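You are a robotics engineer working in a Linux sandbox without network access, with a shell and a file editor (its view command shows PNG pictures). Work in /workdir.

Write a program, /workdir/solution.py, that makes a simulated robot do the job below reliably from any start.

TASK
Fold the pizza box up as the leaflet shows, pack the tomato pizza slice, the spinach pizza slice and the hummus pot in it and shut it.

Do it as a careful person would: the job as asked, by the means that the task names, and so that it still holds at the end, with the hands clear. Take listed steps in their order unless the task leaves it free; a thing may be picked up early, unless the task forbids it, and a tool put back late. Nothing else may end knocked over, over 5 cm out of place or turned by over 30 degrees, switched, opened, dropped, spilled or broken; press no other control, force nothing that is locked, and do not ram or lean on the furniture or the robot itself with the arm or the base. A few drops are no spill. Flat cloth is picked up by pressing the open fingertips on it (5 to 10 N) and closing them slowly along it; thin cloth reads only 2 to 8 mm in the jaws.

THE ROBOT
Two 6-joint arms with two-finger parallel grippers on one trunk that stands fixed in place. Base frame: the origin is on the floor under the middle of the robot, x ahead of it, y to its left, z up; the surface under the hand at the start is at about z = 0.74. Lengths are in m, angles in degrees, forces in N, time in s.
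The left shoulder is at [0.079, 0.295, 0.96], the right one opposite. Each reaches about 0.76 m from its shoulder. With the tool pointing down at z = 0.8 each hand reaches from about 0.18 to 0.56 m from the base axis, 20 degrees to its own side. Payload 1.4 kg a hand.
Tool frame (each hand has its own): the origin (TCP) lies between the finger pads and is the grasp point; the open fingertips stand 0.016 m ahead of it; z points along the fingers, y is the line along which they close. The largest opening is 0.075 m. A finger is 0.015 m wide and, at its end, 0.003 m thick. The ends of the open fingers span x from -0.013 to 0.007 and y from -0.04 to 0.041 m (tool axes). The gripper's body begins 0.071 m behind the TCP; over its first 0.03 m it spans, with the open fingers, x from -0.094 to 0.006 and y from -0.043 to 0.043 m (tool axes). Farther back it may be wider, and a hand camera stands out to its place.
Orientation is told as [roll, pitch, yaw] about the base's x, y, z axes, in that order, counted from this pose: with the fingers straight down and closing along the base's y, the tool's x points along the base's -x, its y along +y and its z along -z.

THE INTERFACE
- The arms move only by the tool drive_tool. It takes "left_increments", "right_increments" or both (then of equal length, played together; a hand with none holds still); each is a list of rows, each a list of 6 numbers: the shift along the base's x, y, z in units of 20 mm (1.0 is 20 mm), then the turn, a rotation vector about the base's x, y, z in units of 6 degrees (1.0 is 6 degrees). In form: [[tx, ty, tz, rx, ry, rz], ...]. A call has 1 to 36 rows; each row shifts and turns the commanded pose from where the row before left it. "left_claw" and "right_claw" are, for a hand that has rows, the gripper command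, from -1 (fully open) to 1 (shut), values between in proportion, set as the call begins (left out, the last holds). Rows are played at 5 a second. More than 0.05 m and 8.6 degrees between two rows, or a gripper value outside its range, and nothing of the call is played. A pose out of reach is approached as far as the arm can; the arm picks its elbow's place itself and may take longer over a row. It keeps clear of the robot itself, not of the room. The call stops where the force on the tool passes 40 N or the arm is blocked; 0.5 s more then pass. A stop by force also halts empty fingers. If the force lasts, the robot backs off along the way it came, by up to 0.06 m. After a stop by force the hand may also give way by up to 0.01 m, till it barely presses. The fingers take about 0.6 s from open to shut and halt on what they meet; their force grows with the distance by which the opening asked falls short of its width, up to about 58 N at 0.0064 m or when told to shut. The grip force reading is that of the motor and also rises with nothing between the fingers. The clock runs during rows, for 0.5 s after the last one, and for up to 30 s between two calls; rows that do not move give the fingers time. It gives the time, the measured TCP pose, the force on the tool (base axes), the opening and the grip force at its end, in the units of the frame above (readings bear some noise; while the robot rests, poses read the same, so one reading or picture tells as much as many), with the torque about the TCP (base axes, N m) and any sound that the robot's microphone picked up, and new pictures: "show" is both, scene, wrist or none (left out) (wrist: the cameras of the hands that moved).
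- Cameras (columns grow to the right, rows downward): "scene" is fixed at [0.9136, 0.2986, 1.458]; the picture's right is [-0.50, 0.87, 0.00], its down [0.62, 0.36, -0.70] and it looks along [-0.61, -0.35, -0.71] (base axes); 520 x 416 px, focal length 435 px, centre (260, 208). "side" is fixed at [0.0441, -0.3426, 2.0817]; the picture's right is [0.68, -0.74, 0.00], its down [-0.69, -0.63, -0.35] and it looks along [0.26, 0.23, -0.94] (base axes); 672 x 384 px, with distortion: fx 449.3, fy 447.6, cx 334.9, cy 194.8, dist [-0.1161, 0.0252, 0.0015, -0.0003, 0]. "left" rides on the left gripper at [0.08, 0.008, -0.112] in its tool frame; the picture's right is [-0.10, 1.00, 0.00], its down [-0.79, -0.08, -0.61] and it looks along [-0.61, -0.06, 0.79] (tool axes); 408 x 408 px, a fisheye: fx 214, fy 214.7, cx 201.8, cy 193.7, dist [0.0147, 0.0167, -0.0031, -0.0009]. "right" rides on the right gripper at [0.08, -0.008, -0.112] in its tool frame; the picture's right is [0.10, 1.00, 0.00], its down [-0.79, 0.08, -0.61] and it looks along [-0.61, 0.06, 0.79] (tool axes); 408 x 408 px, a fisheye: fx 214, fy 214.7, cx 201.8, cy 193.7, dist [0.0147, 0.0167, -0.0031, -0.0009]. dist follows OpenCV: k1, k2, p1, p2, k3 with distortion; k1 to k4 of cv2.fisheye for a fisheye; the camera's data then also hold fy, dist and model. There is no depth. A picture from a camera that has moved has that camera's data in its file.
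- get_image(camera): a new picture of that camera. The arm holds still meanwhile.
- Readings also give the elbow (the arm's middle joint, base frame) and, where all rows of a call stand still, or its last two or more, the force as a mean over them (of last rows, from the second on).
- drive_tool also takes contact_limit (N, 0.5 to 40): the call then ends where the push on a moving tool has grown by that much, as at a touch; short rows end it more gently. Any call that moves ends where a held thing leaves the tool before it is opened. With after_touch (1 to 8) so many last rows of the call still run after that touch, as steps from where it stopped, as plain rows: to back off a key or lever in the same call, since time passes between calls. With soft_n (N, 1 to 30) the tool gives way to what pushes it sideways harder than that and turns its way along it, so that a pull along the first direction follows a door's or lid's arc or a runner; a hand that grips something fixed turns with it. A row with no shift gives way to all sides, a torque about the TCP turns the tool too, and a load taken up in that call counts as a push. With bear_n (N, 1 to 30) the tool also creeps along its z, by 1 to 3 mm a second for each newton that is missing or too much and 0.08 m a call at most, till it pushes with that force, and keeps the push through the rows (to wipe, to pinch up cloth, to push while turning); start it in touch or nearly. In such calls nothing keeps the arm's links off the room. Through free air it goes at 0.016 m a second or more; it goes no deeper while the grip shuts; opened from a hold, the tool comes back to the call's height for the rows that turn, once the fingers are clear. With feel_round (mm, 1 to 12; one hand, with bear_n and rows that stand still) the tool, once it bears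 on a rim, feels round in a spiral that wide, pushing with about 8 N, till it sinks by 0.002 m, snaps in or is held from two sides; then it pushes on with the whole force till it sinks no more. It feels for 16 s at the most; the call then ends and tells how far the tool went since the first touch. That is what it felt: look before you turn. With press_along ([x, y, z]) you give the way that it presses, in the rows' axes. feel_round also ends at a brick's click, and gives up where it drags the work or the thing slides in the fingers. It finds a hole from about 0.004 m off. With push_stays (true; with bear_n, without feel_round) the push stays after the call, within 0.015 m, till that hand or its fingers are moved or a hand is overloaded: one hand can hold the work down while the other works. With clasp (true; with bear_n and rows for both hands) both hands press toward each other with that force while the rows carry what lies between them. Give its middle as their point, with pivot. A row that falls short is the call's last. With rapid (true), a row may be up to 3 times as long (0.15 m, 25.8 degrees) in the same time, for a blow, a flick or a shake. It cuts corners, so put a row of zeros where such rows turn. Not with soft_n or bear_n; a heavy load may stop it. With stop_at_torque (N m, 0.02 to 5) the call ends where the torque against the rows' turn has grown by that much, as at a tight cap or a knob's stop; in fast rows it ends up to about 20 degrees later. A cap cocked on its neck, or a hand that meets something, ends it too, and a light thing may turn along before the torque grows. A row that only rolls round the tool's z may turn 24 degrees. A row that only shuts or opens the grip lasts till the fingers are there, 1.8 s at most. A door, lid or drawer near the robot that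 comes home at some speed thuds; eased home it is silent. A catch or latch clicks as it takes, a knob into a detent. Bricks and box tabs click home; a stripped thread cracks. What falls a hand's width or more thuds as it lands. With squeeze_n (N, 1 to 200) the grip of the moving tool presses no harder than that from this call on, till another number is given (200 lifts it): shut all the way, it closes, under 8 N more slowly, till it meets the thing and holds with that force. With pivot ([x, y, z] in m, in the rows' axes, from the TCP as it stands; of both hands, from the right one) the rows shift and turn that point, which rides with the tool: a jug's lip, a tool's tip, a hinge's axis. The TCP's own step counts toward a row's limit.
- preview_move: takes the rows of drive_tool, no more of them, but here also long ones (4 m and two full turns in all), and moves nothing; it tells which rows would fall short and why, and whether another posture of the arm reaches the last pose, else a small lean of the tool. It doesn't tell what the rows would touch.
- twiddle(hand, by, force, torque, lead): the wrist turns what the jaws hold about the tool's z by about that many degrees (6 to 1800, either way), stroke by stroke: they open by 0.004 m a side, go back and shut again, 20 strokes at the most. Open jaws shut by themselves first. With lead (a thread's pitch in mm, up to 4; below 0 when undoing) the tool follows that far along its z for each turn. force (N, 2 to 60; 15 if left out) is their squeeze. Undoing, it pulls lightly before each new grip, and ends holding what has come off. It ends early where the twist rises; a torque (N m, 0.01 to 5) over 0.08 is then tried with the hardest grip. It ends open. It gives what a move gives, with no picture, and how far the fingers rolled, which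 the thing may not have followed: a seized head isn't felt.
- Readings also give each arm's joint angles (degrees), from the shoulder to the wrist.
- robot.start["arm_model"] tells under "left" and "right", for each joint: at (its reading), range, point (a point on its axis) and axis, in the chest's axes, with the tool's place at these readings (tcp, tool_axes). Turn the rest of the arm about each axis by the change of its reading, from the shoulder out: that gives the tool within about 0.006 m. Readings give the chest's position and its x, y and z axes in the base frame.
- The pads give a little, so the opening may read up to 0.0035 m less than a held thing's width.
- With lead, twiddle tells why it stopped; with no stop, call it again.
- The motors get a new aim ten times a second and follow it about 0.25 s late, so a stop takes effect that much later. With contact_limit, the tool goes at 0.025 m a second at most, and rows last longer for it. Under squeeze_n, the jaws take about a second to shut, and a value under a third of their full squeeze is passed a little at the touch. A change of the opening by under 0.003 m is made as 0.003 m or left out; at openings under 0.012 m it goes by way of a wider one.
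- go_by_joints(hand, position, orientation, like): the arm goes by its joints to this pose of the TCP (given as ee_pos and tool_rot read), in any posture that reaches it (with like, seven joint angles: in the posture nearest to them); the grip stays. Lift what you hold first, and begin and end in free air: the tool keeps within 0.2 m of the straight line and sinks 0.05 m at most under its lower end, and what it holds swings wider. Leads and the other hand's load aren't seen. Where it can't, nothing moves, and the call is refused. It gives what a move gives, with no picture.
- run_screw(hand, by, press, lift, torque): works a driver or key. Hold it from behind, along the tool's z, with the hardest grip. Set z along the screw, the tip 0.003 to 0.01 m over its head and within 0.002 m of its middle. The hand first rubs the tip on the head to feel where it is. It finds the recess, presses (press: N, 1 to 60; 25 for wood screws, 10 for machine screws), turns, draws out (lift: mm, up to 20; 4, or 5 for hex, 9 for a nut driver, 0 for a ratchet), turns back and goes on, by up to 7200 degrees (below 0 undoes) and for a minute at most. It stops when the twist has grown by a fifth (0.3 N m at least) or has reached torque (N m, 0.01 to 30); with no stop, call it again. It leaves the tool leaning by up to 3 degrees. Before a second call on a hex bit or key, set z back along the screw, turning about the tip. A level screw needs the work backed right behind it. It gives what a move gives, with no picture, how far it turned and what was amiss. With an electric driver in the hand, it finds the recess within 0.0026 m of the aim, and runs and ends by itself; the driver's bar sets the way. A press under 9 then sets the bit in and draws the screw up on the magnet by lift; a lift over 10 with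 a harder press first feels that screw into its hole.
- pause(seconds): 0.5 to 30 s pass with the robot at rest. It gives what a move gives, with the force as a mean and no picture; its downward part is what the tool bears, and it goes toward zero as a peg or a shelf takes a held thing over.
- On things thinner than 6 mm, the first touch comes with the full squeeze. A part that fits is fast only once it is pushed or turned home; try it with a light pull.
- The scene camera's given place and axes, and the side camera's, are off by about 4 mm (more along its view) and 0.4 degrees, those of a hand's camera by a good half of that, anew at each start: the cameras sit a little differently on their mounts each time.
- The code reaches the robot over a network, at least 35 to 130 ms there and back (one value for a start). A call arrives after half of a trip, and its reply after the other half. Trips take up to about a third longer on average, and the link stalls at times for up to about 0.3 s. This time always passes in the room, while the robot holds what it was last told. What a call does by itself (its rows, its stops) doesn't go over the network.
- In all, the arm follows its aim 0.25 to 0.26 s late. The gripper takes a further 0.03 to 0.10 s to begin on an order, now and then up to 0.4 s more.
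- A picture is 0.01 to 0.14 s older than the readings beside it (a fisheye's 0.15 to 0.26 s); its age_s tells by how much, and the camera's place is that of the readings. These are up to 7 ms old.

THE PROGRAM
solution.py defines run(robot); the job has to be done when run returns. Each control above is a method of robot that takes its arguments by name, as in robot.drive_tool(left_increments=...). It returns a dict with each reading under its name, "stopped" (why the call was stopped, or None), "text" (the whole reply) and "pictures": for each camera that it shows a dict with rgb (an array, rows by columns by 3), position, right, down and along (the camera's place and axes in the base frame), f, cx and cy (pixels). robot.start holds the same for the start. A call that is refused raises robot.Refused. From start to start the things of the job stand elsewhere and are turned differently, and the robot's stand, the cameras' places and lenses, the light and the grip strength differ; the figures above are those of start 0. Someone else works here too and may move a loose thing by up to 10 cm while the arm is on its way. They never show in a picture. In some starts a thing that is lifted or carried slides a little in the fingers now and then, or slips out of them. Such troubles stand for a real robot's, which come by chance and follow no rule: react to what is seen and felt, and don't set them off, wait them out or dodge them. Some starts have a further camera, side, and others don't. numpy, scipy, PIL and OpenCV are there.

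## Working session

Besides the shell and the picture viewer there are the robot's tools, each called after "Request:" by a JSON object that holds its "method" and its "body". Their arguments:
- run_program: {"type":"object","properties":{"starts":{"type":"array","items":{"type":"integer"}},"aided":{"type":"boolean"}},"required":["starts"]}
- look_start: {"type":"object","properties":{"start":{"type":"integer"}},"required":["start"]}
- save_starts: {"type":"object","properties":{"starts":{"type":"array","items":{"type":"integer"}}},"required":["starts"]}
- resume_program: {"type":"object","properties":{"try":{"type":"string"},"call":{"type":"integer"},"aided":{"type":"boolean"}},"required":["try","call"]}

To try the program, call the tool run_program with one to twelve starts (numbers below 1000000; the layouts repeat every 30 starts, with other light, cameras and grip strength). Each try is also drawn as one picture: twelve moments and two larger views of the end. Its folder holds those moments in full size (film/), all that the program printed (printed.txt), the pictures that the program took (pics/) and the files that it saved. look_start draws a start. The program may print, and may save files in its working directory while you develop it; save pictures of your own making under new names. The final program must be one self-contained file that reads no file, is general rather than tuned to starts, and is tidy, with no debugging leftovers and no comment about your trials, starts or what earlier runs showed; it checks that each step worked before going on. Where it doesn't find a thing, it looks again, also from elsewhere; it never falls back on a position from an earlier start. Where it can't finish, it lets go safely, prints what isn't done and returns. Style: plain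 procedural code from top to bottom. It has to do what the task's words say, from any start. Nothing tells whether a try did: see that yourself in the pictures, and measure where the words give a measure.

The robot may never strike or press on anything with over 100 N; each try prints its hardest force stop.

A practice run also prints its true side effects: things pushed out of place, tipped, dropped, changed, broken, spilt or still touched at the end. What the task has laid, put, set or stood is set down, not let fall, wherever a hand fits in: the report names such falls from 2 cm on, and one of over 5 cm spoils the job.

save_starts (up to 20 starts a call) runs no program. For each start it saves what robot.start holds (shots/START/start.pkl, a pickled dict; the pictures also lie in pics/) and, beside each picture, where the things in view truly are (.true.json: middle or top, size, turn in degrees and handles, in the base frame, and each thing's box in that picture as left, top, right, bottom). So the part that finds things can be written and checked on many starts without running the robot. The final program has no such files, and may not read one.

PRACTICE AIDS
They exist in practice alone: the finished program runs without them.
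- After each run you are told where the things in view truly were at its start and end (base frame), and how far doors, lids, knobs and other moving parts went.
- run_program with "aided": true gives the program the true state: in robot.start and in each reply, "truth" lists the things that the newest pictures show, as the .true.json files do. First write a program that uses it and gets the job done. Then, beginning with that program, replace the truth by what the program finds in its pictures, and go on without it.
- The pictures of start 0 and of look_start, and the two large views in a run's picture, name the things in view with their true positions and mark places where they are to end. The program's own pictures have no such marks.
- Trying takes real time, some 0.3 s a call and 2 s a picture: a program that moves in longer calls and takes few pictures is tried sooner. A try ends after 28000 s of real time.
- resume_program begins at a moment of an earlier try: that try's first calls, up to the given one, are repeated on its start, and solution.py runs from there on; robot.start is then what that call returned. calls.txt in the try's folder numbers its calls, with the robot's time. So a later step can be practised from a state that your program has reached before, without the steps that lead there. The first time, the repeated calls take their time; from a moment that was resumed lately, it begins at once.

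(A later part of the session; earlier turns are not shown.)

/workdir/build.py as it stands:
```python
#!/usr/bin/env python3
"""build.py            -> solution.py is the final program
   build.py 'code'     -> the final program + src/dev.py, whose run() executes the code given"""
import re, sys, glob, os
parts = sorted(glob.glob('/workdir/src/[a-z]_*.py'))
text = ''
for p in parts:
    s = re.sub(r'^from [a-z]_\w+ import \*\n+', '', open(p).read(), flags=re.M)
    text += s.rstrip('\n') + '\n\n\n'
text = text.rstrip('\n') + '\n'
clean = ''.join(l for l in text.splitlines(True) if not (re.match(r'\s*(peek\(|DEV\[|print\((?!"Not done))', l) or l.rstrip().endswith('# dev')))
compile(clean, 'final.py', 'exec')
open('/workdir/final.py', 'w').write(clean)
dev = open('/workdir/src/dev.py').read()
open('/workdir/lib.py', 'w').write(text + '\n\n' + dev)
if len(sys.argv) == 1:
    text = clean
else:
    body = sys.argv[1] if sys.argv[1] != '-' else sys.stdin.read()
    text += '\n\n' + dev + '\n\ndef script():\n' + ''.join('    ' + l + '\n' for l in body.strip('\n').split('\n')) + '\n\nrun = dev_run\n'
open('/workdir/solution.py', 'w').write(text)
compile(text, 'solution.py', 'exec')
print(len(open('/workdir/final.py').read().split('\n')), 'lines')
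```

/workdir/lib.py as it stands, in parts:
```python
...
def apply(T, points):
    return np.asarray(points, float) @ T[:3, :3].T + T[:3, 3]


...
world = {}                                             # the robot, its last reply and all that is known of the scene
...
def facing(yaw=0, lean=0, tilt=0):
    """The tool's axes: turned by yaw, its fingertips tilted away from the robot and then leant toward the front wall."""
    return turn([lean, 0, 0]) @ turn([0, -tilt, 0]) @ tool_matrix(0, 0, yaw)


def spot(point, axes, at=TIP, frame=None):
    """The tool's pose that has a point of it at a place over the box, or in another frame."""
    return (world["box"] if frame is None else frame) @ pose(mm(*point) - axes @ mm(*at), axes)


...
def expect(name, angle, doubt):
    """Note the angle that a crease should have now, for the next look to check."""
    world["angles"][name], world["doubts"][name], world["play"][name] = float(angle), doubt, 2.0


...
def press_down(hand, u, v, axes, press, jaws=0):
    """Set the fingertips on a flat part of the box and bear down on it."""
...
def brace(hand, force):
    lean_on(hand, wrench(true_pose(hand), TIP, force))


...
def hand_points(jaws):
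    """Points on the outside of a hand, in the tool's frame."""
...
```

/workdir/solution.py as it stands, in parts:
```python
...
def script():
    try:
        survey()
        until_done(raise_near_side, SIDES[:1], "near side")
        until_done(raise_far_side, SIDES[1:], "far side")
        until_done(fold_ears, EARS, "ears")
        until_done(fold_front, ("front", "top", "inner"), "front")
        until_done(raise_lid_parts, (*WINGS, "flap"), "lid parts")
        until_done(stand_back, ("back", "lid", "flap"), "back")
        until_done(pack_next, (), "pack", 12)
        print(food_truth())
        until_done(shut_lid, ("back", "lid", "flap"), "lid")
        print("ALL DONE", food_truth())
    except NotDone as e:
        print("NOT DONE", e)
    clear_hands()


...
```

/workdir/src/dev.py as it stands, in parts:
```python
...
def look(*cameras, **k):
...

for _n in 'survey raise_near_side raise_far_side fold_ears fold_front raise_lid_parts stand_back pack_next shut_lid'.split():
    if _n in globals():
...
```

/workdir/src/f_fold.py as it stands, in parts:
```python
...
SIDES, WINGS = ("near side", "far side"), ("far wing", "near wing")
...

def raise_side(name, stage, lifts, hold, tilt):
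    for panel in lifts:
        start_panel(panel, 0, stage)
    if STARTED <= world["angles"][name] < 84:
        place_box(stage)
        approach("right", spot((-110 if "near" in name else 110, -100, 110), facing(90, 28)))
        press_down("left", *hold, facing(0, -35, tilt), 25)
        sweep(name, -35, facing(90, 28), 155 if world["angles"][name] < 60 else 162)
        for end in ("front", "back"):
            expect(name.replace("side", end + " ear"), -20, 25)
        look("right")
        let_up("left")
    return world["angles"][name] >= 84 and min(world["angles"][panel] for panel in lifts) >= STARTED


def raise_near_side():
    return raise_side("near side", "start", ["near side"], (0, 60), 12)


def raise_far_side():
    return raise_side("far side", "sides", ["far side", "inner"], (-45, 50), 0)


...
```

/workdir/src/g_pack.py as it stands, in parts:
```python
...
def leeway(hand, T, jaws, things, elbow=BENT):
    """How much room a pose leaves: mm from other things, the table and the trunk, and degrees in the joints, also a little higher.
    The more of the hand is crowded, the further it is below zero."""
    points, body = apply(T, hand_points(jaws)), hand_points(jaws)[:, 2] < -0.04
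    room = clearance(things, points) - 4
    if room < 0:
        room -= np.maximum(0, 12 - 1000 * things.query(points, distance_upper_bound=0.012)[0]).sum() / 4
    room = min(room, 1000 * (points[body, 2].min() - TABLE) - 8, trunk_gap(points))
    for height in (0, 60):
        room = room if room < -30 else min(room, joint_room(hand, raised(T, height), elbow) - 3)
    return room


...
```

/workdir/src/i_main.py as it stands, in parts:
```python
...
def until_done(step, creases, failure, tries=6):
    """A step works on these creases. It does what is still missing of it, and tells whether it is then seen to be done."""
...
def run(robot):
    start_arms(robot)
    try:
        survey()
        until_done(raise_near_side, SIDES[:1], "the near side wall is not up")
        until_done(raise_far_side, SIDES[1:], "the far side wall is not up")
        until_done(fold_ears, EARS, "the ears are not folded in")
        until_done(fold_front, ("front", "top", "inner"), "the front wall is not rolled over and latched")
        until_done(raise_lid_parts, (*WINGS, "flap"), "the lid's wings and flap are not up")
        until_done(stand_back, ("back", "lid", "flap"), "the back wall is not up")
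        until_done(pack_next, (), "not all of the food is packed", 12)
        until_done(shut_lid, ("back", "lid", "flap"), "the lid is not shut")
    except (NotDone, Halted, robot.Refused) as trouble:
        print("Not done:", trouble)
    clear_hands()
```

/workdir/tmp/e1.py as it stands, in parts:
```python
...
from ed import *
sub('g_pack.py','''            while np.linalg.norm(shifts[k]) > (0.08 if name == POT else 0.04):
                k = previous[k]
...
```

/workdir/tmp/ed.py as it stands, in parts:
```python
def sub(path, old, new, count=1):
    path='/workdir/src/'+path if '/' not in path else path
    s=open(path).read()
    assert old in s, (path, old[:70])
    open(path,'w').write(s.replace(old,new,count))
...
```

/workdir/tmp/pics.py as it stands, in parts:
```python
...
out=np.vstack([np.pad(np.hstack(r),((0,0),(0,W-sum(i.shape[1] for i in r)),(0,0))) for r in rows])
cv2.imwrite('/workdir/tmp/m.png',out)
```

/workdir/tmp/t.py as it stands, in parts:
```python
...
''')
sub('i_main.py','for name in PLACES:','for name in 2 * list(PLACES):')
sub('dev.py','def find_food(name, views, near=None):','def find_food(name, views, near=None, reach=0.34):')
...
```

```bash
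cd /workdir && python3 - <<'EOF'
import sys
sys.path.insert(0,'/workdir/tmp')
from ed import *
sub('g_pack.py','''    points, body = apply(T, hand_points(jaws)), hand_points(jaws)[:, 2] < -0.04
''','''    shape = hand_points(jaws)
    points, body = apply(T, shape), shape[:, 2] < -0.04
''')
sub('f_fold.py','''        press_down("left", *hold, facing(0, -35, tilt), 25)
''','''        press_down("left", *hold, facing(0, -35, tilt), 25)
        brace("left", (2.5 * out, 0, -25))
''')
sub('f_fold.py','''def raise_side(name, stage, lifts, hold, tilt):
''','''def raise_side(name, stage, lifts, hold, tilt):
    out = 1 if "far" in name else -1
''')
sub('f_fold.py','spot((-110 if "near" in name else 110, -100, 110)','spot((110 * out, -100, 110)')
sub('f_fold.py','''            expect(name.replace("side", end + " ear"), -20, 25)
        look("right")
''','''            expect(name.replace("side", end + " ear"), -20, 25)
        look("right", *world["cameras"], shift=0.01)
''')
sub('f_fold.py','''def raise_near_side():
    return raise_side("near side", "start", ["near side"], (0, 60), 12)


def raise_far_side():
    return raise_side("far side", "sides", ["far side", "inner"], (-45, 50), 0)
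''','''def raise_sides():
    return raise_side("near side", "start", ["near side"], (0, 60), 12) and raise_side("far side", "sides", ["far side", "inner"], (-45, 50), 0)
''')
sub('i_main.py','''        until_done(raise_near_side, SIDES[:1], "the near side wall is not up")
        until_done(raise_far_side, SIDES[1:], "the far side wall is not up")
''','''        until_done(raise_sides, SIDES, "the side walls are not up", 9)
''')
sub('dev.py','raise_near_side raise_far_side','raise_sides')
s=open('/workdir/tmp/all.txt').read()
s=s.replace('''    until_done(raise_near_side, SIDES[:1], "near side")
    until_done(raise_far_side, SIDES[1:], "far side")
''','''    until_done(raise_sides, SIDES, "sides", 9)
''')
open('/workdir/tmp/all.txt','w').write(s)
EOF
./build.py - < tmp/all.txt; cat tmp/s.sh; cat src/h_shut.py
```

```text
2410 lines
#!/bin/bash
# s.sh RUN : one line per start
for d in $(ls -d /workdir/runs/$1_start* | sort -t t -k4 -n); do
  echo "$(basename $d): $(grep -E '^> |^ *! |DONE|Error|STOPPED' $d/out.txt | grep -v '^ *> clear' | sed -E -e 's/^> (raise_|fold_|stand_)?//' -e 's/ pizza slice//' -e 's/ +/ /g' -e 's/STOPPED stopped in row [0-9]+/STOP/' | cut -c1-75 | uniq | tr '\n' ';') $(tail -1 $d/out.txt | cut -c5-)"
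done
from g_pack import *


# ---------------------------------------------------------------- shutting the lid

def lid_point(back, lid, out):
    """Where (v, z) a point of the lid's outer face is, so many mm from its crease."""
    return np.array([-81.5, 1.3]) + 49.3 * ray(180 - back) + out * ray(180 - back - lid) + 1.3 * ray(270 - back - lid)


def flap_point(lid, flap, out):
    """The same for the flap's outer face, with the back wall up."""
    return np.array([-81.5, 50.6]) + 153.4 * ray(90 - lid) + out * ray(90 - lid - flap) + 1.3 * ray(180 - lid - flap)


def on_lid(v, z, lean, jaws=WIDEST):
    """The right hand with its forward fingertip at a place over the box's middle."""
    return spot((0, v, z), facing(0, lean), (0, jaws / 2 + 2, 16))


def before_box(v, z, lean):
    return spot((0, v, z), facing(0, -lean, 8), (0, -2, 16))


def lower_lid():
    """With the left hand against the front wall, push the back wall up from behind and the lid over."""
    back, lid = world["angles"]["back"], world["angles"]["lid"]
    approach("left", before_box(115, 60, 33), jaws=0, squeeze_n=200)
    look("left")
    move("left", before_box(92, 38, 33), before_box(84, 38, 33), step=0.006)
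    end = lid_point(back, lid, 153.4)
    way = [(-214, 131, 33, 0, 0.3, 0.3), (-166, 164, 38, 0, 0.4, 0.2), (-122, 181, 40, 0, 0.5, 0.1)]
    way = [(*end - (5, 36), 26, 0, 0, 0)] + [row for row in way if row[0] > end[0] + 5]
    if back + lid > 62:
        way = [(*lid_point(back, lid, 110) - (25, 0), 42, 0, 0, 0)]
    way += [(*lid_point(70, lid + 5, 70), 42, 0, 0.8, -0.5), (*lid_point(72, lid + 5, 70), 45, WIDEST, 1, 0)]
    way += [(*lid_point(90, angle, 70), lean, WIDEST, *2.3 * ray(-angle - 14))
            for angle, lean in ((14, 46), (30, 46), (45, 44), (56, 42)) if angle > lid + 8]
    if lid > 35:                                       # a lid bent this far would not take the wall along; the rear finger does
        way = [(lid_point(back, lid, 55)[0] - 28, 92, 46, WIDEST, 0, 0), (-75, 92, 46, WIDEST, 1, -0.5), (-48, 92, 44, WIDEST, 1.2, -1)]
    way += [(*lid_point(90, angle, 71), 100 - angle, WIDEST, 0.8, -2) for angle in (58, 60)]
    behind = min(way[0][0] - 19, end[0] - 40 * cosd(back + lid + world["angles"]["flap"]) - 22)
    jaws = way[0][3]
    approach("right", on_lid(behind - 4, 205, 15, jaws), 225, jaws=jaws, squeeze_n=200)
    look("right")
    move("right", on_lid(behind, way[0][1] + 30, way[0][2] - 6, jaws), on_lid(*way[0][:4]))
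    for name, angle in (("back", 60), ("lid", 40)):
        expect(name, angle, 30)
    for rows in stretches(way, 6):
        brace("left", (0, -0.3 - 0.5 * rows[-1, 4], 0))
        follow("right", [on_lid(*row[:4]) for row in rows], np.c_[np.zeros(6), rows[:, 4:]], (0, rows[-1, 3] / 2, 16), jaws=rows[-1, 3])
        peek("right", f"{rows[-1].round()}", (0, rows[-1, 3] / 2 + 2, 16))
    stay("left", 3)
    move("left", before_box(110, 40, 33), before_box(135, 80, 35), before_box(125, 112, 35), step=0.01)
    v, z = where("right", (0, WIDEST / 2 + 2, 16))[1:] - lid_point(90, 60, 0)
    felt = np.degrees(np.arctan2(v, z))
    print("felt", felt)
    if felt < 51:
        raise Halted("the lid does not go down")
    track(back=90, lid=felt + 2)
    look("left", shift=0.008)


def tuck():
    """Bend the flap in and lead it behind the front wall with the left hand, while the right one holds against that."""
    def lid():
        return world["angles"]["back"] + world["angles"]["lid"] - 90

    def on_top(angle):
        return about(apply(held, mm(0, -WIDEST / 2, 16)), world["box"][:3, 0] * (first - angle)) @ held

    def work(way):
        """Rows of the lid's and the flap's angle and the right hand's downward push."""
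        for rows in stretches(way, 3):
            pushes = [135 / lever * ramp(flap, rest - 3, rest + 55) * ray(-a - flap) for a, flap, _ in rows]
            places = [before_box(*flap_point(a, flap, lever), 35) for a, flap, _ in rows]
            extra[0] = np.clip(steer("left", places, np.c_[np.zeros(3), pushes], (0, -2, 16), extra[0] * [1, 1, 0.6], 0.35), -2, 2)
            against = (0, -pushes[-1][0] - extra[0, 1] - 0.5, -rows[-1, 2])
            extra[1] = np.clip(steer("right", [on_top(a) for a in rows[:, 0]], [against] * 3, finger, extra[1] * [1, 0.7, 0.7], 0.35), -2, 2)
            peek("left", f"{rows[-1].round()} want {flap_point(*rows[-1, :2], lever)}", (0, -2, 16))
            peek("right", "   ", finger)

    finger, held, first = (0, WIDEST / 2 + 2, 16), true_pose("right"), lid()
    for tries_left in (2, 1, 0):
        angle, rest, lever, extra = lid(), min(world["angles"]["flap"], 80), 31, np.zeros((2, 3))
        move("left", before_box(*flap_point(angle, rest - 12, lever), 35), step=0.008)
        settle("left", before_box(*flap_point(angle, rest - 10, lever), 35))
        work([(angle, flap, 1.2) for flap in np.linspace(rest - 10, 108, 8)])
        track(back=88, lid=angle + 6)
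        expect("flap", 98, 25)
        look("left", shift=0.004)
        lever = np.clip(np.linalg.norm(where("left", (0, -2, 16))[1:] - flap_point(lid(), 0, 0)), 22, 38)
        if lever < 35 or not tries_left:               # a fingertip at the flap's very end could not lead it below the wall's top
            break
        print("again", lever)
        work([(lid(), flap, 1.2) for flap in (95, 75, 55)])
        move("left", before_box(125, 112, 35), step=0.01)
        track(back=90, lid=first)
        expect("flap", 58, 20)
        look("left", shift=0.004)
    print("lever", lever, world["angles"]["back"], world["angles"]["lid"], world["angles"]["flap"])
    last = 90 - np.degrees(np.arcsin((lever + 1) / 153.4))
    work([(lid(), world["angles"]["flap"], 2)] + [(a, 107, 3.5) for a in np.linspace(lid(), last, 5)] + [(last, 105, 5), (last, 95, 5)])
    for share in (0.5, 0):
        lean_on("left", share * world["left"]["push"])
        lean_on("right", wrench(true_pose("right"), finger, (0, share * 3, -5)))
        peek("left", "ease", (0, -2, 16))
    move("left", before_box(105, 80, 35), before_box(125, 112, 35), step=0.01)
    peek("right", "left off", finger)
    for angle, press in ((85, 5), (90, 6)):
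        follow("right", [on_top(angle)] * 4, (0, 0.5, -press), finger)
        peek("right", f"press {press}", finger)
    stay("right", 4)
    move("right", pose(mm(0, -8, 4) @ world["box"][:3, :3].T) @ true_pose("right"), lifted(true_pose("right"), 150), step=0.01)
    for name in ("back", "lid", "flap"):
        expect(name, 90, 15)


def is_shut():
    return world["angles"]["back"] > 80 and world["angles"]["back"] + world["angles"]["lid"] > 176


def shut_lid():
    if world["angles"]["back"] + world["angles"]["lid"] < 150:
        place_box("shut")
        lower_lid()
        tuck()
        park("right")
        move("left", spot((-40, 110, 150), facing(0, -15, 10)), jaws=WIDEST)
        look("left", "right", *world["cameras"], shift=0.01)
    return is_shut()
```

Request:
{"method": "run_program", "body": {"starts": [73,83,54,66,67,43,96,48], "aided": true}}

```text
start 73: the program ran to its end; ended at 4926 s after 1815 calls; force stops 0; side effects: none; picture: runs/122_start73/film.png
truly, at the start (base frame, m): pizza box middle [0.488, -0.26, 0.741], turned -171.0 degrees; tomato pizza slice middle [0.54, 0.026, 0.748], turned 126.0 degrees; pizza box inside top [0.488, -0.262, 0.743], turned -171.0 degrees; spinach pizza slice middle [0.686, -0.092, 0.748], turned -175.0 degrees; hummus pot middle [0.653, 0.013, 0.75], turned 77.0 degrees; pizza box right front ear middle [0.356, -0.172, 0.741], turned to -0.0 degrees (shut 90.0, open 0.0); pizza box right side middle [0.373, -0.278, 0.741], turned to 0.0 degrees (shut 90.0, open 0.0); small flame crown middle [0.398, 0.362, 0.75], turned -90.0 degrees; small enamel disc middle [0.398, 0.29, 0.747], turned -90.0 degrees; pizza box front wall middle [0.471, -0.155, 0.741], turned to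 -0.0 degrees (shut 90.0, open 0.0); pizza box wall top middle [0.466, -0.127, 0.741], turned to -0.0 degrees (shut 90.0, open 0.0); pizza box right back ear middle [0.39, -0.383, 0.741], turned to 0.0 degrees (shut 90.0, open 0.0); pizza box inner wall middle [0.462, -0.1, 0.741], turned to 0.0 degrees (shut 90.0, open 0.0); enamel ring middle [0.508, 0.327, 0.747], turned -90.0 degrees; pizza box back wall middle [0.504, -0.365, 0.741], turned to -0.0 degrees (shut 90.0, open 0.0); burner body middle [0.563, 0.53, 0.788], turned -90.0 degrees
truly, at the end (base frame, m): pizza box middle [0.411, -0.005, 0.741], turned -175.0 degrees; tomato pizza slice middle [0.393, -0.047, 0.751], turned 95.0 degrees; pizza box inside top [0.411, -0.007, 0.743], turned -175.0 degrees; spinach pizza slice middle [0.575, -0.229, 0.747], turned -171.0 degrees; hummus pot middle [0.464, 0.015, 0.753], turned 113.0 degrees; pizza box right lid wing middle [0.342, -0.201, 0.815], turned to 93.6 degrees (shut 90.0, open 0.0); pizza box lid flap middle [0.435, -0.275, 0.849], turned to 43.3 degrees (shut 90.0, open 0.0); pizza box lid middle [0.428, -0.199, 0.797], turned to -1.7 degrees (shut 90.0, open 0.0); small enamel disc middle [0.398, 0.29, 0.747], turned -90.0 degrees; small flame crown middle [0.398, 0.362, 0.75], turned -90.0 degrees; pizza box wall top middle [0.404, 0.073, 0.79], turned to 91.5 degrees (shut 90.0, open 0.0); pizza box right front ear middle [0.342, 0.067, 0.766], turned to 89.6 degrees (shut 90.0, open 0.0); pan support middle [0.509, 0.194, 0.781], turned 90.0 degrees; pizza box front wall middle [0.404, 0.076, 0.766], turned to 89.4 degrees (shut 90.0, open 0.0); pizza box inner wall middle [0.404, 0.069, 0.766], turned to 87.6 degrees (shut 90.0, open 0.0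); pizza box right back ear middle [0.354, -0.092, 0.766], turned to 84.2 degrees (shut 90.0, open 0.0)
truly, parts that move: pizza box right front ear turns from 90 (shut) to 0 (open) degrees: -0 at the start, -69.1 to 161 on the way, 89.6 at the end; pizza box right side turns from 90 (shut) to 0 (open) degrees: 0 at the start, 0 to 158.1 on the way, 89.5 at the end; pizza box front wall turns from 90 (shut) to 0 (open) degrees: -0 at the start, -2.4 to 90.6 on the way, 89.4 at the end; pizza box wall top turns from 90 (shut) to 0 (open) degrees: -0 at the start, -4.1 to 104.2 on the way, 91.5 at the end; pizza box right back ear turns from 90 (shut) to 0 (open) degrees: 0 at the start, -69.1 to 161 on the way, 84.2 at the end; pizza box inner wall turns from 90 (shut) to 0 (open) degrees: 0 at the start, -0.1 to 110.2 on the way, 87.6 at the end; pizza box back wall turns from 90 (shut) to 0 (open) degrees: -0 at the start, -1.3 to 90.5 on the way, 27.2 at the end; pizza box right lid wing turns from 90 (shut) to 0 (open) degrees: 0 at the start, 0 to 165.1 on the way, 93.6 at the end

start 83: the program ran to its end; ended at 2553 s after 1376 calls; force stops 0; side effects: none; picture: runs/122_start83/film.png
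truly, at the start (base frame, m): pizza box middle [0.428, -0.204, 0.741], turned 156.0 degrees; tomato pizza slice middle [0.379, 0.079, 0.748], turned -173.0 degrees; pizza box inside top [0.428, -0.206, 0.743], turned 156.0 degrees; spinach pizza slice middle [0.566, 0.077, 0.748], turned 176.0 degrees; hummus pot middle [0.717, 0.188, 0.75], turned -47.0 degrees; pan support middle [0.459, 0.194, 0.781], turned 90.0 degrees; pizza box right side middle [0.322, -0.158, 0.741], turned to 0.0 degrees (shut 90.0, open 0.0); pizza box right front ear middle [0.365, -0.06, 0.741], turned to -0.0 degrees (shut 90.0, open 0.0); small enamel disc middle [0.348, 0.29, 0.747], turned -90.0 degrees; pan support middle [0.503, 0.194, 0.781], turned 90.0 degrees; pizza box right back ear middle [0.28, -0.255, 0.741], turned to 0.0 degrees (shut 90.0, open 0.0); pizza box front wall middle [0.471, -0.107, 0.741], turned to -0.0 degrees (shut 90.0, open 0.0); pan support middle [0.547, 0.194, 0.781], turned 90.0 degrees; pizza box back wall middle [0.386, -0.302, 0.741], turned to -0.0 degrees (shut 90.0, open 0.0); pizza box wall top middle [0.482, -0.082, 0.741], turned to -0.0 degrees (shut 90.0, open 0.0); drying block middle [0.525, 0.208, 0.752], turned -90.0 degrees
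truly, at the end (base frame, m): pizza box middle [0.366, -0.022, 0.741], turned -175.0 degrees; tomato pizza slice middle [0.349, -0.059, 0.751], turned -85.0 degrees; pizza box inside top [0.366, -0.023, 0.743], turned -175.0 degrees; spinach pizza slice middle [0.341, 0.005, 0.751], turned -85.0 degrees; hummus pot middle [0.418, 0.007, 0.766], turned -5.0 degrees; pizza box lid flap middle [0.389, -0.266, 0.884], turned to 43.5 degrees (shut 90.0, open 0.0); pizza box right lid wing middle [0.296, -0.201, 0.835], turned to 91.0 degrees (shut 90.0, open 0.0); pizza box lid middle [0.383, -0.202, 0.818], turned to -0.6 degrees (shut 90.0, open 0.0); small enamel disc middle [0.348, 0.29, 0.747], turned -90.0 degrees; pan support middle [0.456, 0.192, 0.78], turned 87.0 degrees; pizza box left lid wing middle [0.468, -0.185, 0.835], turned to 92.3 degrees (shut 90.0, open 0.0); small flame crown middle [0.348, 0.362, 0.75], turned -90.0 degrees; pizza box wall top middle [0.359, 0.056, 0.79], turned to 92.3 degrees (shut 90.0, open 0.0); pan support middle [0.5, 0.19, 0.781], turned 87.0 degrees; pizza box right back ear middle [0.31, -0.108, 0.766], turned to 85.3 degrees (shut 90.0, open 0.0); enamel ring middle [0.458, 0.327, 0.747], turned -90.0 degrees
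truly, parts that move: pizza box right side turns from 90 (shut) to 0 (open) degrees: 0 at the start, 0 to 155.2 on the way, 89.5 at the end; pizza box right front ear turns from 90 (shut) to 0 (open) degrees: -0 at the start, -59.2 to 161 on the way, 89.6 at the end; pizza box right back ear turns from 90 (shut) to 0 (open) degrees: 0 at the start, -59.2 to 160.8 on the way, 85.3 at the end; pizza box front wall turns from 90 (shut) to 0 (open) degrees: -0 at the start, -1.9 to 90.6 on the way, 89.4 at the end; pizza box back wall turns from 90 (shut) to 0 (open) degrees: -0 at the start, -1.2 to 90.5 on the way, 38 at the end; pizza box wall top turns from 90 (shut) to 0 (open) degrees: -0 at the start, -4.1 to 95.3 on the way, 92.3 at the end; pizza box right lid wing turns from 90 (shut) to 0 (open) degrees: 0 at the start, 0 to 164.7 on the way, 91 at the end; pizza box lid turns from 90 (shut) to 0 (open) degrees: -0 at the start, -0.6 to 12.6 on the way, -0.6 at the end

start 54: the program ran to its end; ended at 2881 s after 1933 calls; force stops 0; side effects: none; picture: runs/122_start54/film.png
truly, at the start (base frame, m): pizza box middle [0.509, -0.148, 0.741], turned 153.0 degrees; tomato pizza slice middle [0.4, 0.105, 0.748], turned 125.0 degrees; pizza box inside top [0.509, -0.149, 0.743], turned 153.0 degrees; spinach pizza slice middle [0.59, 0.11, 0.748], turned -100.0 degrees; hummus pot middle [0.741, 0.125, 0.75], turned 15.0 degrees; pizza box right back ear middle [0.358, -0.19, 0.741], turned to 0.0 degrees (shut 90.0, open 0.0); small flame crown middle [0.398, 0.362, 0.75], turned -90.0 degrees; pizza box right lid wing middle [0.32, -0.288, 0.741], turned to 0.0 degrees (shut 90.0, open 0.0); pizza box right side middle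 [0.406, -0.095, 0.741], turned to 0.0 degrees (shut 90.0, open 0.0); burner body middle [0.563, 0.53, 0.788], turned -90.0 degrees; pizza box back wall middle [0.461, -0.242, 0.741], turned to -0.0 degrees (shut 90.0, open 0.0); small enamel disc middle [0.398, 0.29, 0.747], turned -90.0 degrees; pizza box lid middle [0.416, -0.333, 0.741], turned to 0.0 degrees (shut 90.0, open 0.0); enamel ring middle [0.508, 0.327, 0.747], turned -90.0 degrees; pizza box right front ear middle [0.454, 0.001, 0.741], turned to -0.0 degrees (shut 90.0, open 0.0); pizza box lid flap middle [0.372, -0.419, 0.741], turned to 0.0 degrees (shut 90.0, open 0.0)
truly, at the end (base frame, m): pizza box middle [0.414, 0.011, 0.741], turned -175.0 degrees; tomato pizza slice middle [0.396, -0.029, 0.751], turned 95.0 degrees; pizza box inside top [0.414, 0.009, 0.743], turned -175.0 degrees; spinach pizza slice middle [0.393, 0.037, 0.751], turned -86.0 degrees; hummus pot middle [0.468, 0.03, 0.761], turned 50.0 degrees; pizza box lid flap middle [0.434, -0.228, 0.89], turned to 44.5 degrees (shut 90.0, open 0.0); pizza box right lid wing middle [0.342, -0.165, 0.837], turned to 92.6 degrees (shut 90.0, open 0.0); pizza box lid middle [0.429, -0.168, 0.821], turned to 3.9 degrees (shut 90.0, open 0.0); small enamel disc middle [0.398, 0.29, 0.747], turned -90.0 degrees; pizza box wall top middle [0.407, 0.089, 0.791], turned to 89.9 degrees (shut 90.0, open 0.0); pizza box right front ear middle [0.345, 0.084, 0.766], turned to 89.6 degrees (shut 90.0, open 0.0); small flame crown middle [0.398, 0.362, 0.75], turned -90.0 degrees; pizza box left lid wing middle [0.515, -0.151, 0.837], turned to 87.5 degrees (shut 90.0, open 0.0); pizza box front wall middle [0.407, 0.092, 0.766], turned to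 89.4 degrees (shut 90.0, open 0.0); pan support middle [0.509, 0.194, 0.781], turned 90.0 degrees; pizza box inner wall middle [0.408, 0.085, 0.766], turned to 89.3 degrees (shut 90.0, open 0.0)
truly, parts that move: pizza box right back ear turns from 90 (shut) to 0 (open) degrees: 0 at the start, -59.7 to 160.6 on the way, 84.9 at the end; pizza box right lid wing turns from 90 (shut) to 0 (open) degrees: 0 at the start, 0 to 162.5 on the way, 92.6 at the end; pizza box right side turns from 90 (shut) to 0 (open) degrees: 0 at the start, 0 to 155.4 on the way, 89.3 at the end; pizza box back wall turns from 90 (shut) to 0 (open) degrees: -0 at the start, -1.2 to 89.9 on the way, 36.7 at the end; pizza box lid turns from 90 (shut) to 0 (open) degrees: 0 at the start, -0.3 to 16.2 on the way, 3.9 at the end; pizza box right front ear turns from 90 (shut) to 0 (open) degrees: -0 at the start, -59.8 to 160.2 on the way, 89.6 at the end; pizza box lid flap turns from 90 (shut) to 0 (open) degrees: 0 at the start, 0 to 95.5 on the way, 44.5 at the end; pizza box left lid wing turns from 90 (shut) to 0 (open) degrees: 0 at the start, 0 to 159.8 on the way, 87.5 at the end

start 66: the program ran to its end; ended at 1789 s after 865 calls; force stops 0; side effects: none; picture: runs/122_start66/film.png
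truly, at the start (base frame, m): pizza box middle [0.467, -0.195, 0.741], turned 163.0 degrees; tomato pizza slice middle [0.413, 0.104, 0.748], turned 150.0 degrees; pizza box inside top [0.466, -0.196, 0.743], turned 163.0 degrees; spinach pizza slice middle [0.582, 0.051, 0.748], turned -97.0 degrees; hummus pot middle [0.722, 0.125, 0.75], turned -52.0 degrees; pizza box right side middle [0.356, -0.16, 0.741], turned to 0.0 degrees (shut 90.0, open 0.0); pan support middle [0.509, 0.194, 0.781], turned 90.0 degrees; pizza box right front ear middle [0.388, -0.058, 0.741], turned to -0.0 degrees (shut 90.0, open 0.0); small enamel disc middle [0.398, 0.29, 0.747], turned -90.0 degrees; pan support middle [0.553, 0.194, 0.781], turned 90.0 degrees; pizza box right back ear middle [0.325, -0.262, 0.741], turned to 0.0 degrees (shut 90.0, open 0.0); pizza box front wall middle [0.498, -0.093, 0.741], turned to -0.0 degrees (shut 90.0, open 0.0); small flame crown middle [0.398, 0.362, 0.75], turned -90.0 degrees; pizza box wall top middle [0.506, -0.067, 0.741], turned to -0.0 degrees (shut 90.0, open 0.0); pan support middle [0.597, 0.194, 0.781], turned 90.0 degrees; enamel ring middle [0.508, 0.327, 0.747], turned -90.0 degrees
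truly, at the end (base frame, m): pizza box inside top [0.416, -0.045, 0.743], turned -177.0 degrees; small enamel disc middle [0.398, 0.29, 0.747], turned -90.0 degrees; small flame crown middle [0.398, 0.362, 0.75], turned -90.0 degrees; pan support middle [0.508, 0.194, 0.781], turned 90.0 degrees; pizza box back wall middle [0.421, -0.126, 0.766], turned to 87.6 degrees (shut 90.0, open 0.0); pizza box wall top middle [0.412, 0.035, 0.79], turned to 93.4 degrees (shut 90.0, open 0.0); pizza box right lid wing middle [0.33, -0.054, 0.768], turned to 91.7 degrees (shut 90.0, open 0.0); pizza box right side middle [0.325, -0.049, 0.766], turned to 89.7 degrees (shut 90.0, open 0.0); pan support middle [0.552, 0.194, 0.781], turned 90.0 degrees; enamel ring middle [0.508, 0.327, 0.747], turned -90.0 degrees; pizza box front wall middle [0.411, 0.038, 0.766], turned to 89.4 degrees (shut 90.0, open 0.0); pizza box lid middle [0.417, -0.051, 0.787], turned to 94.8 degrees (shut 90.0, open 0.0); pizza box inner wall middle [0.412, 0.031, 0.766], turned to 86.1 degrees (shut 90.0, open 0.0); pizza box lid flap middle [0.412, 0.026, 0.764], turned to 84.5 degrees (shut 90.0, open 0.0); pan support middle [0.596, 0.194, 0.781], turned 90.0 degrees; drying block middle [0.574, 0.208, 0.752], turned -90.0 degrees
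truly, parts that move: pizza box right side turns from 90 (shut) to 0 (open) degrees: 0 at the start, 0 to 149 on the way, 89.7 at the end; pizza box right front ear turns from 90 (shut) to 0 (open) degrees: -0 at the start, -37.2 to 160.6 on the way, 89.6 at the end; pizza box right back ear turns from 90 (shut) to 0 (open) degrees: 0 at the start, -37.1 to 159.4 on the way, 89.4 at the end; pizza box front wall turns from 90 (shut) to 0 (open) degrees: -0 at the start, -4.3 to 90.7 on the way, 89.4 at the end; pizza box wall top turns from 90 (shut) to 0 (open) degrees: -0 at the start, -4.2 to 103.9 on the way, 93.4 at the end; pizza box right lid wing turns from 90 (shut) to 0 (open) degrees: 0 at the start, 0 to 166 on the way, 91.7 at the end; pizza box back wall turns from 90 (shut) to 0 (open) degrees: -0 at the start, -1.2 to 90.5 on the way, 87.6 at the end; pizza box lid turns from 90 (shut) to 0 (open) degrees: -0 at the start, -0.4 to 94.8 on the way, 94.8 at the end

start 67: the program ran to its end; ended at 2091 s after 1056 calls; force stops 1, the hardest at 40 N; side effects: spinach pizza slice was let fall 5 cm into its place; picture: runs/122_start67/film.png
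truly, at the start (base frame, m): pizza box middle [0.459, -0.171, 0.741], turned 160.0 degrees; tomato pizza slice middle [0.36, 0.145, 0.748], turned -29.0 degrees; pizza box inside top [0.458, -0.173, 0.743], turned 160.0 degrees; spinach pizza slice middle [0.687, 0.049, 0.748], turned 29.0 degrees; hummus pot middle [0.591, 0.056, 0.75], turned -96.0 degrees; pizza box right side middle [0.349, -0.132, 0.741], turned to 0.0 degrees (shut 90.0, open 0.0); pizza box right back ear middle [0.314, -0.232, 0.741], turned to 0.0 degrees (shut 90.0, open 0.0); pizza box right front ear middle [0.385, -0.031, 0.741], turned to -0.0 degrees (shut 90.0, open 0.0); pizza box back wall middle [0.423, -0.271, 0.741], turned to -0.0 degrees (shut 90.0, open 0.0); pizza box front wall middle [0.494, -0.071, 0.741], turned to -0.0 degrees (shut 90.0, open 0.0); small flame crown middle [0.348, 0.312, 0.75], turned -90.0 degrees; pizza box wall top middle [0.504, -0.045, 0.741], turned to -0.0 degrees (shut 90.0, open 0.0); pizza box right lid wing middle [0.288, -0.334, 0.741], turned to 0.0 degrees (shut 90.0, open 0.0); pizza box inner wall middle [0.513, -0.019, 0.741], turned to -0.0 degrees (shut 90.0, open 0.0); burner body middle [0.513, 0.48, 0.788], turned -90.0 degrees; small enamel disc middle [0.348, 0.24, 0.747], turned -90.0 degrees
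truly, at the end (base frame, m): pizza box middle [0.273, 0.04, 0.762], turned -164.0 degrees; tomato pizza slice middle [0.267, -0.02, 0.757], turned 104.0 degrees; pizza box inside top [0.274, 0.038, 0.763], turned -164.0 degrees; spinach pizza slice middle [0.294, 0.086, 0.748], turned 25.0 degrees; hummus pot middle [0.346, 0.006, 0.76], turned -78.0 degrees; pizza box lid flap middle [0.351, -0.232, 0.816], turned to 43.0 degrees (shut 90.0, open 0.0); pizza box wall top middle [0.256, 0.102, 0.829], turned to 91.1 degrees (shut 90.0, open 0.0); pizza box front wall middle [0.253, 0.111, 0.806], turned to 89.4 degrees (shut 90.0, open 0.0); pizza box inner wall middle [0.255, 0.104, 0.804], turned to 88.0 degrees (shut 90.0, open 0.0); pizza box right lid wing middle [0.245, -0.173, 0.796], turned to 91.5 degrees (shut 90.0, open 0.0); small enamel disc middle [0.348, 0.24, 0.747], turned -90.0 degrees; small flame crown middle [0.348, 0.312, 0.75], turned -90.0 degrees; pizza box lid middle [0.328, -0.151, 0.777], turned to 0.5 degrees (shut 90.0, open 0.0); pan support middle [0.459, 0.144, 0.781], turned 90.0 degrees; pizza box left side middle [0.363, 0.06, 0.786], turned to 90.0 degrees (shut 90.0, open 0.0); pizza box left lid wing middle [0.411, -0.125, 0.796], turned to 89.9 degrees (shut 90.0, open 0.0)
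truly, parts that move: pizza box right side turns from 90 (shut) to 0 (open) degrees: 0 at the start, 0 to 158.1 on the way, 89.6 at the end; pizza box right back ear turns from 90 (shut) to 0 (open) degrees: 0 at the start, -69.2 to 160.9 on the way, 84.4 at the end; pizza box right front ear turns from 90 (shut) to 0 (open) degrees: -0 at the start, -69.2 to 160.6 on the way, 89.6 at the end; pizza box back wall turns from 90 (shut) to 0 (open) degrees: -0 at the start, -1.2 to 90.5 on the way, 30.6 at the end; pizza box front wall turns from 90 (shut) to 0 (open) degrees: -0 at the start, -2.4 to 90.6 on the way, 89.4 at the end; pizza box wall top turns from 90 (shut) to 0 (open) degrees: -0 at the start, -4.3 to 96.7 on the way, 91.1 at the end; pizza box right lid wing turns from 90 (shut) to 0 (open) degrees: 0 at the start, 0 to 163.5 on the way, 91.5 at the end; pizza box inner wall turns from 90 (shut) to 0 (open) degrees: -0 at the start, -0.4 to 109.7 on the way, 88 at the end

start 43: the program ran to its end; ended at 5061 s after 1787 calls; force stops 0; side effects: none; picture: runs/122_start43/film.png
truly, at the start (base frame, m): pizza box middle [0.488, -0.26, 0.741], turned -171.0 degrees; tomato pizza slice middle [0.54, 0.026, 0.748], turned 126.0 degrees; pizza box inside top [0.488, -0.262, 0.743], turned -171.0 degrees; spinach pizza slice middle [0.686, -0.092, 0.748], turned -175.0 degrees; hummus pot middle [0.653, 0.013, 0.75], turned 77.0 degrees; pan support middle [0.509, 0.194, 0.781], turned 90.0 degrees; pizza box right side middle [0.373, -0.278, 0.741], turned to 0.0 degrees (shut 90.0, open 0.0); pizza box right front ear middle [0.356, -0.172, 0.741], turned to -0.0 degrees (shut 90.0, open 0.0); small enamel disc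 middle [0.398, 0.29, 0.747], turned -90.0 degrees; pan support middle [0.553, 0.194, 0.781], turned 90.0 degrees; pizza box right back ear middle [0.39, -0.383, 0.741], turned to 0.0 degrees (shut 90.0, open 0.0); pizza box inner wall middle [0.462, -0.1, 0.741], turned to 0.0 degrees (shut 90.0, open 0.0); pizza box front wall middle [0.471, -0.155, 0.741], turned to -0.0 degrees (shut 90.0, open 0.0); pizza box wall top middle [0.466, -0.127, 0.741], turned to -0.0 degrees (shut 90.0, open 0.0); pan support middle [0.597, 0.194, 0.781], turned 90.0 degrees; drying block middle [0.575, 0.208, 0.752], turned -90.0 degrees
truly, at the end (base frame, m): pizza box middle [0.407, -0.007, 0.741], turned -170.0 degrees; tomato pizza slice middle [0.39, -0.045, 0.751], turned 99.0 degrees; pizza box inside top [0.407, -0.009, 0.743], turned -170.0 degrees; spinach pizza slice middle [0.603, -0.18, 0.748], turned -178.0 degrees; hummus pot middle [0.459, 0.018, 0.753], turned 103.0 degrees; pizza box right lid wing middle [0.353, -0.201, 0.825], turned to 94.0 degrees (shut 90.0, open 0.0); pizza box lid flap middle [0.45, -0.263, 0.866], turned to 44.2 degrees (shut 90.0, open 0.0); small enamel disc middle [0.398, 0.29, 0.747], turned -90.0 degrees; pizza box lid middle [0.438, -0.194, 0.807], turned to -1.1 degrees (shut 90.0, open 0.0); pizza box wall top middle [0.393, 0.07, 0.79], turned to 93.2 degrees (shut 90.0, open 0.0); small flame crown middle [0.398, 0.362, 0.75], turned -90.0 degrees; pan support middle [0.509, 0.194, 0.781], turned 90.0 degrees; pizza box front wall middle [0.393, 0.073, 0.766], turned to 89.4 degrees (shut 90.0, open 0.0); pizza box inner wall middle [0.394, 0.066, 0.766], turned to 86.0 degrees (shut 90.0, open 0.0); pizza box right back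 ear middle [0.357, -0.098, 0.766], turned to 84.8 degrees (shut 90.0, open 0.0); pan support middle [0.553, 0.194, 0.781], turned 90.0 degrees
truly, parts that move: pizza box right side turns from 90 (shut) to 0 (open) degrees: 0 at the start, 0 to 147.3 on the way, 89.7 at the end; pizza box right front ear turns from 90 (shut) to 0 (open) degrees: -0 at the start, -30.8 to 161.4 on the way, 89.6 at the end; pizza box right back ear turns from 90 (shut) to 0 (open) degrees: 0 at the start, -30.8 to 160.7 on the way, 84.8 at the end; pizza box inner wall turns from 90 (shut) to 0 (open) degrees: 0 at the start, 0 to 109.8 on the way, 86 at the end; pizza box front wall turns from 90 (shut) to 0 (open) degrees: -0 at the start, -2.4 to 90.9 on the way, 89.4 at the end; pizza box wall top turns from 90 (shut) to 0 (open) degrees: -0 at the start, -4.2 to 105.1 on the way, 93.2 at the end; pizza box back wall turns from 90 (shut) to 0 (open) degrees: -0 at the start, -1.2 to 90.5 on the way, 32.1 at the end; pizza box right lid wing turns from 90 (shut) to 0 (open) degrees: 0 at the start, 0 to 165.5 on the way, 94 at the end

start 96: the program ran to its end; ended at 2916 s after 1470 calls; force stops 2, the hardest at 40 N; side effects: none; picture: runs/122_start96/film.png
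truly, at the start (base frame, m): pizza box middle [0.467, -0.195, 0.741], turned 163.0 degrees; tomato pizza slice middle [0.413, 0.104, 0.748], turned 150.0 degrees; pizza box inside top [0.466, -0.196, 0.743], turned 163.0 degrees; spinach pizza slice middle [0.582, 0.051, 0.748], turned -97.0 degrees; hummus pot middle [0.722, 0.125, 0.75], turned -52.0 degrees; pizza box right side middle [0.356, -0.16, 0.741], turned to 0.0 degrees (shut 90.0, open 0.0); pizza box right front ear middle [0.388, -0.058, 0.741], turned to -0.0 degrees (shut 90.0, open 0.0); pizza box right back ear middle [0.325, -0.262, 0.741], turned to 0.0 degrees (shut 90.0, open 0.0); pizza box front wall middle [0.498, -0.093, 0.741], turned to -0.0 degrees (shut 90.0, open 0.0); pizza box wall top middle [0.506, -0.067, 0.741], turned to -0.0 degrees (shut 90.0, open 0.0); small flame crown middle [0.398, 0.362, 0.75], turned -90.0 degrees; pizza box inner wall middle [0.514, -0.04, 0.741], turned to -0.0 degrees (shut 90.0, open 0.0); pizza box back wall middle [0.435, -0.296, 0.741], turned to -0.0 degrees (shut 90.0, open 0.0); small enamel disc middle [0.398, 0.29, 0.747], turned -90.0 degrees; pizza box right lid wing middle [0.303, -0.365, 0.741], turned to 0.0 degrees (shut 90.0, open 0.0); pizza box left side middle [0.578, -0.229, 0.741], turned to 0.0 degrees (shut 90.0, open 0.0)
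truly, at the end (base frame, m): pizza box middle [0.41, -0.013, 0.741], turned -171.0 degrees; tomato pizza slice middle [0.403, -0.052, 0.751], turned 99.0 degrees; pizza box inside top [0.41, -0.015, 0.743], turned -171.0 degrees; spinach pizza slice middle [0.379, 0.01, 0.751], turned -82.0 degrees; hummus pot middle [0.628, 0.053, 0.763], turned -90.0 degrees; pizza box right lid wing middle [0.351, -0.196, 0.836], turned to 91.1 degrees (shut 90.0, open 0.0); pizza box lid flap middle [0.448, -0.253, 0.886], turned to 44.8 degrees (shut 90.0, open 0.0); pizza box lid middle [0.438, -0.191, 0.819], turned to -0.2 degrees (shut 90.0, open 0.0); small enamel disc middle [0.398, 0.29, 0.747], turned -90.0 degrees; small flame crown middle [0.398, 0.362, 0.75], turned -90.0 degrees; pizza box wall top middle [0.397, 0.065, 0.79], turned to 92.5 degrees (shut 90.0, open 0.0); pan support middle [0.509, 0.194, 0.781], turned 90.0 degrees; pizza box right back ear middle [0.359, -0.103, 0.766], turned to 85.3 degrees (shut 90.0, open 0.0); pizza box right front ear middle [0.336, 0.055, 0.766], turned to 89.6 degrees (shut 90.0, open 0.0); pizza box left lid wing middle [0.522, -0.168, 0.836], turned to 89.6 degrees (shut 90.0, open 0.0); pizza box front wall middle [0.397, 0.068, 0.766], turned to 89.4 degrees (shut 90.0, open 0.0)
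truly, parts that move: pizza box right side turns from 90 (shut) to 0 (open) degrees: 0 at the start, 0 to 152.6 on the way, 89.5 at the end; pizza box right front ear turns from 90 (shut) to 0 (open) degrees: -0 at the start, -50.6 to 159.6 on the way, 89.6 at the end; pizza box right back ear turns from 90 (shut) to 0 (open) degrees: 0 at the start, -50.6 to 160.6 on the way, 85.3 at the end; pizza box front wall turns from 90 (shut) to 0 (open) degrees: -0 at the start, -3.1 to 90.7 on the way, 89.4 at the end; pizza box wall top turns from 90 (shut) to 0 (open) degrees: -0 at the start, -4 to 104.8 on the way, 92.5 at the end; pizza box inner wall turns from 90 (shut) to 0 (open) degrees: -0 at the start, -0.1 to 109.3 on the way, 86.7 at the end; pizza box back wall turns from 90 (shut) to 0 (open) degrees: -0 at the start, -1.2 to 90.5 on the way, 38.3 at the end; pizza box right lid wing turns from 90 (shut) to 0 (open) degrees: 0 at the start, 0 to 163.2 on the way, 91.1 at the end

start 48: the program ran to its end; ended at 1755 s after 916 calls; force stops 0; side effects: none; picture: runs/122_start48/film.png
truly, at the start (base frame, m): pizza box middle [0.464, -0.076, 0.741], turned 169.0 degrees; tomato pizza slice middle [0.352, 0.223, 0.748], turned 156.0 degrees; pizza box inside top [0.463, -0.078, 0.743], turned 169.0 degrees; spinach pizza slice middle [0.751, 0.155, 0.748], turned -111.0 degrees; hummus pot middle [0.64, 0.117, 0.75], turned -96.0 degrees; pan support middle [0.459, 0.244, 0.781], turned 90.0 degrees; pizza box right back ear middle [0.329, -0.157, 0.741], turned to 0.0 degrees (shut 90.0, open 0.0); pizza box back wall middle [0.443, -0.18, 0.741], turned to -0.0 degrees (shut 90.0, open 0.0); pan support middle [0.503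, 0.244, 0.781], turned 90.0 degrees; pizza box right side middle [0.35, -0.053, 0.741], turned to 0.0 degrees (shut 90.0, open 0.0); pizza box right lid wing middle [0.318, -0.261, 0.741], turned to 0.0 degrees (shut 90.0, open 0.0); pizza box right front ear middle [0.371, 0.052, 0.741], turned to -0.0 degrees (shut 90.0, open 0.0); pizza box lid middle [0.423, -0.279, 0.741], turned to 0.0 degrees (shut 90.0, open 0.0); small enamel disc middle [0.348, 0.34, 0.747], turned -90.0 degrees; pan support middle [0.547, 0.244, 0.781], turned 90.0 degrees; pizza box inner wall middle [0.496, 0.082, 0.741], turned to 0.0 degrees (shut 90.0, open 0.0)
truly, at the end (base frame, m): pizza box middle [0.369, -0.037, 0.741], turned -174.0 degrees; pizza box inside top [0.369, -0.039, 0.743], turned -174.0 degrees; pan support middle [0.459, 0.244, 0.781], turned 90.0 degrees; small enamel disc middle [0.348, 0.34, 0.747], turned -90.0 degrees; pan support middle [0.503, 0.244, 0.781], turned 90.0 degrees; pizza box back wall middle [0.378, -0.12, 0.766], turned to 87.5 degrees (shut 90.0, open 0.0); pizza box wall top middle [0.361, 0.041, 0.79], turned to 93.2 degrees (shut 90.0, open 0.0); small flame crown middle [0.348, 0.412, 0.75], turned -90.0 degrees; pizza box front wall middle [0.36, 0.044, 0.766], turned to 89.4 degrees (shut 90.0, open 0.0); pizza box inner wall middle [0.361, 0.037, 0.766], turned to 86.0 degrees (shut 90.0, open 0.0); pizza box lid flap middle [0.362, 0.032, 0.768], turned to 86.2 degrees (shut 90.0, open 0.0); enamel ring middle [0.458, 0.377, 0.747], turned -90.0 degrees; pizza box right lid wing middle [0.284, -0.051, 0.77], turned to 92.0 degrees (shut 90.0, open 0.0); pizza box lid middle [0.37, -0.044, 0.789], turned to 93.4 degrees (shut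 90.0, open 0.0); pan support middle [0.547, 0.244, 0.781], turned 90.0 degrees; pizza box right side middle [0.278, -0.047, 0.766], turned to 89.6 degrees (shut 90.0, open 0.0)
truly, parts that move: pizza box right back ear turns from 90 (shut) to 0 (open) degrees: 0 at the start, -58.5 to 160.6 on the way, 89.4 at the end; pizza box back wall turns from 90 (shut) to 0 (open) degrees: -0 at the start, -1.2 to 90.5 on the way, 87.5 at the end; pizza box right side turns from 90 (shut) to 0 (open) degrees: 0 at the start, 0 to 155 on the way, 89.6 at the end; pizza box right lid wing turns from 90 (shut) to 0 (open) degrees: 0 at the start, 0 to 162.8 on the way, 92 at the end; pizza box right front ear turns from 90 (shut) to 0 (open) degrees: -0 at the start, -58.5 to 160.6 on the way, 89.6 at the end; pizza box lid turns from 90 (shut) to 0 (open) degrees: 0 at the start, -0.9 to 94.3 on the way, 93.4 at the end; pizza box inner wall turns from 90 (shut) to 0 (open) degrees: 0 at the start, 0 to 110.1 on the way, 86 at the end; pizza box wall top turns from 90 (shut) to 0 (open) degrees: -0 at the start, -4.2 to 103.5 on the way, 93.2 at the end
```

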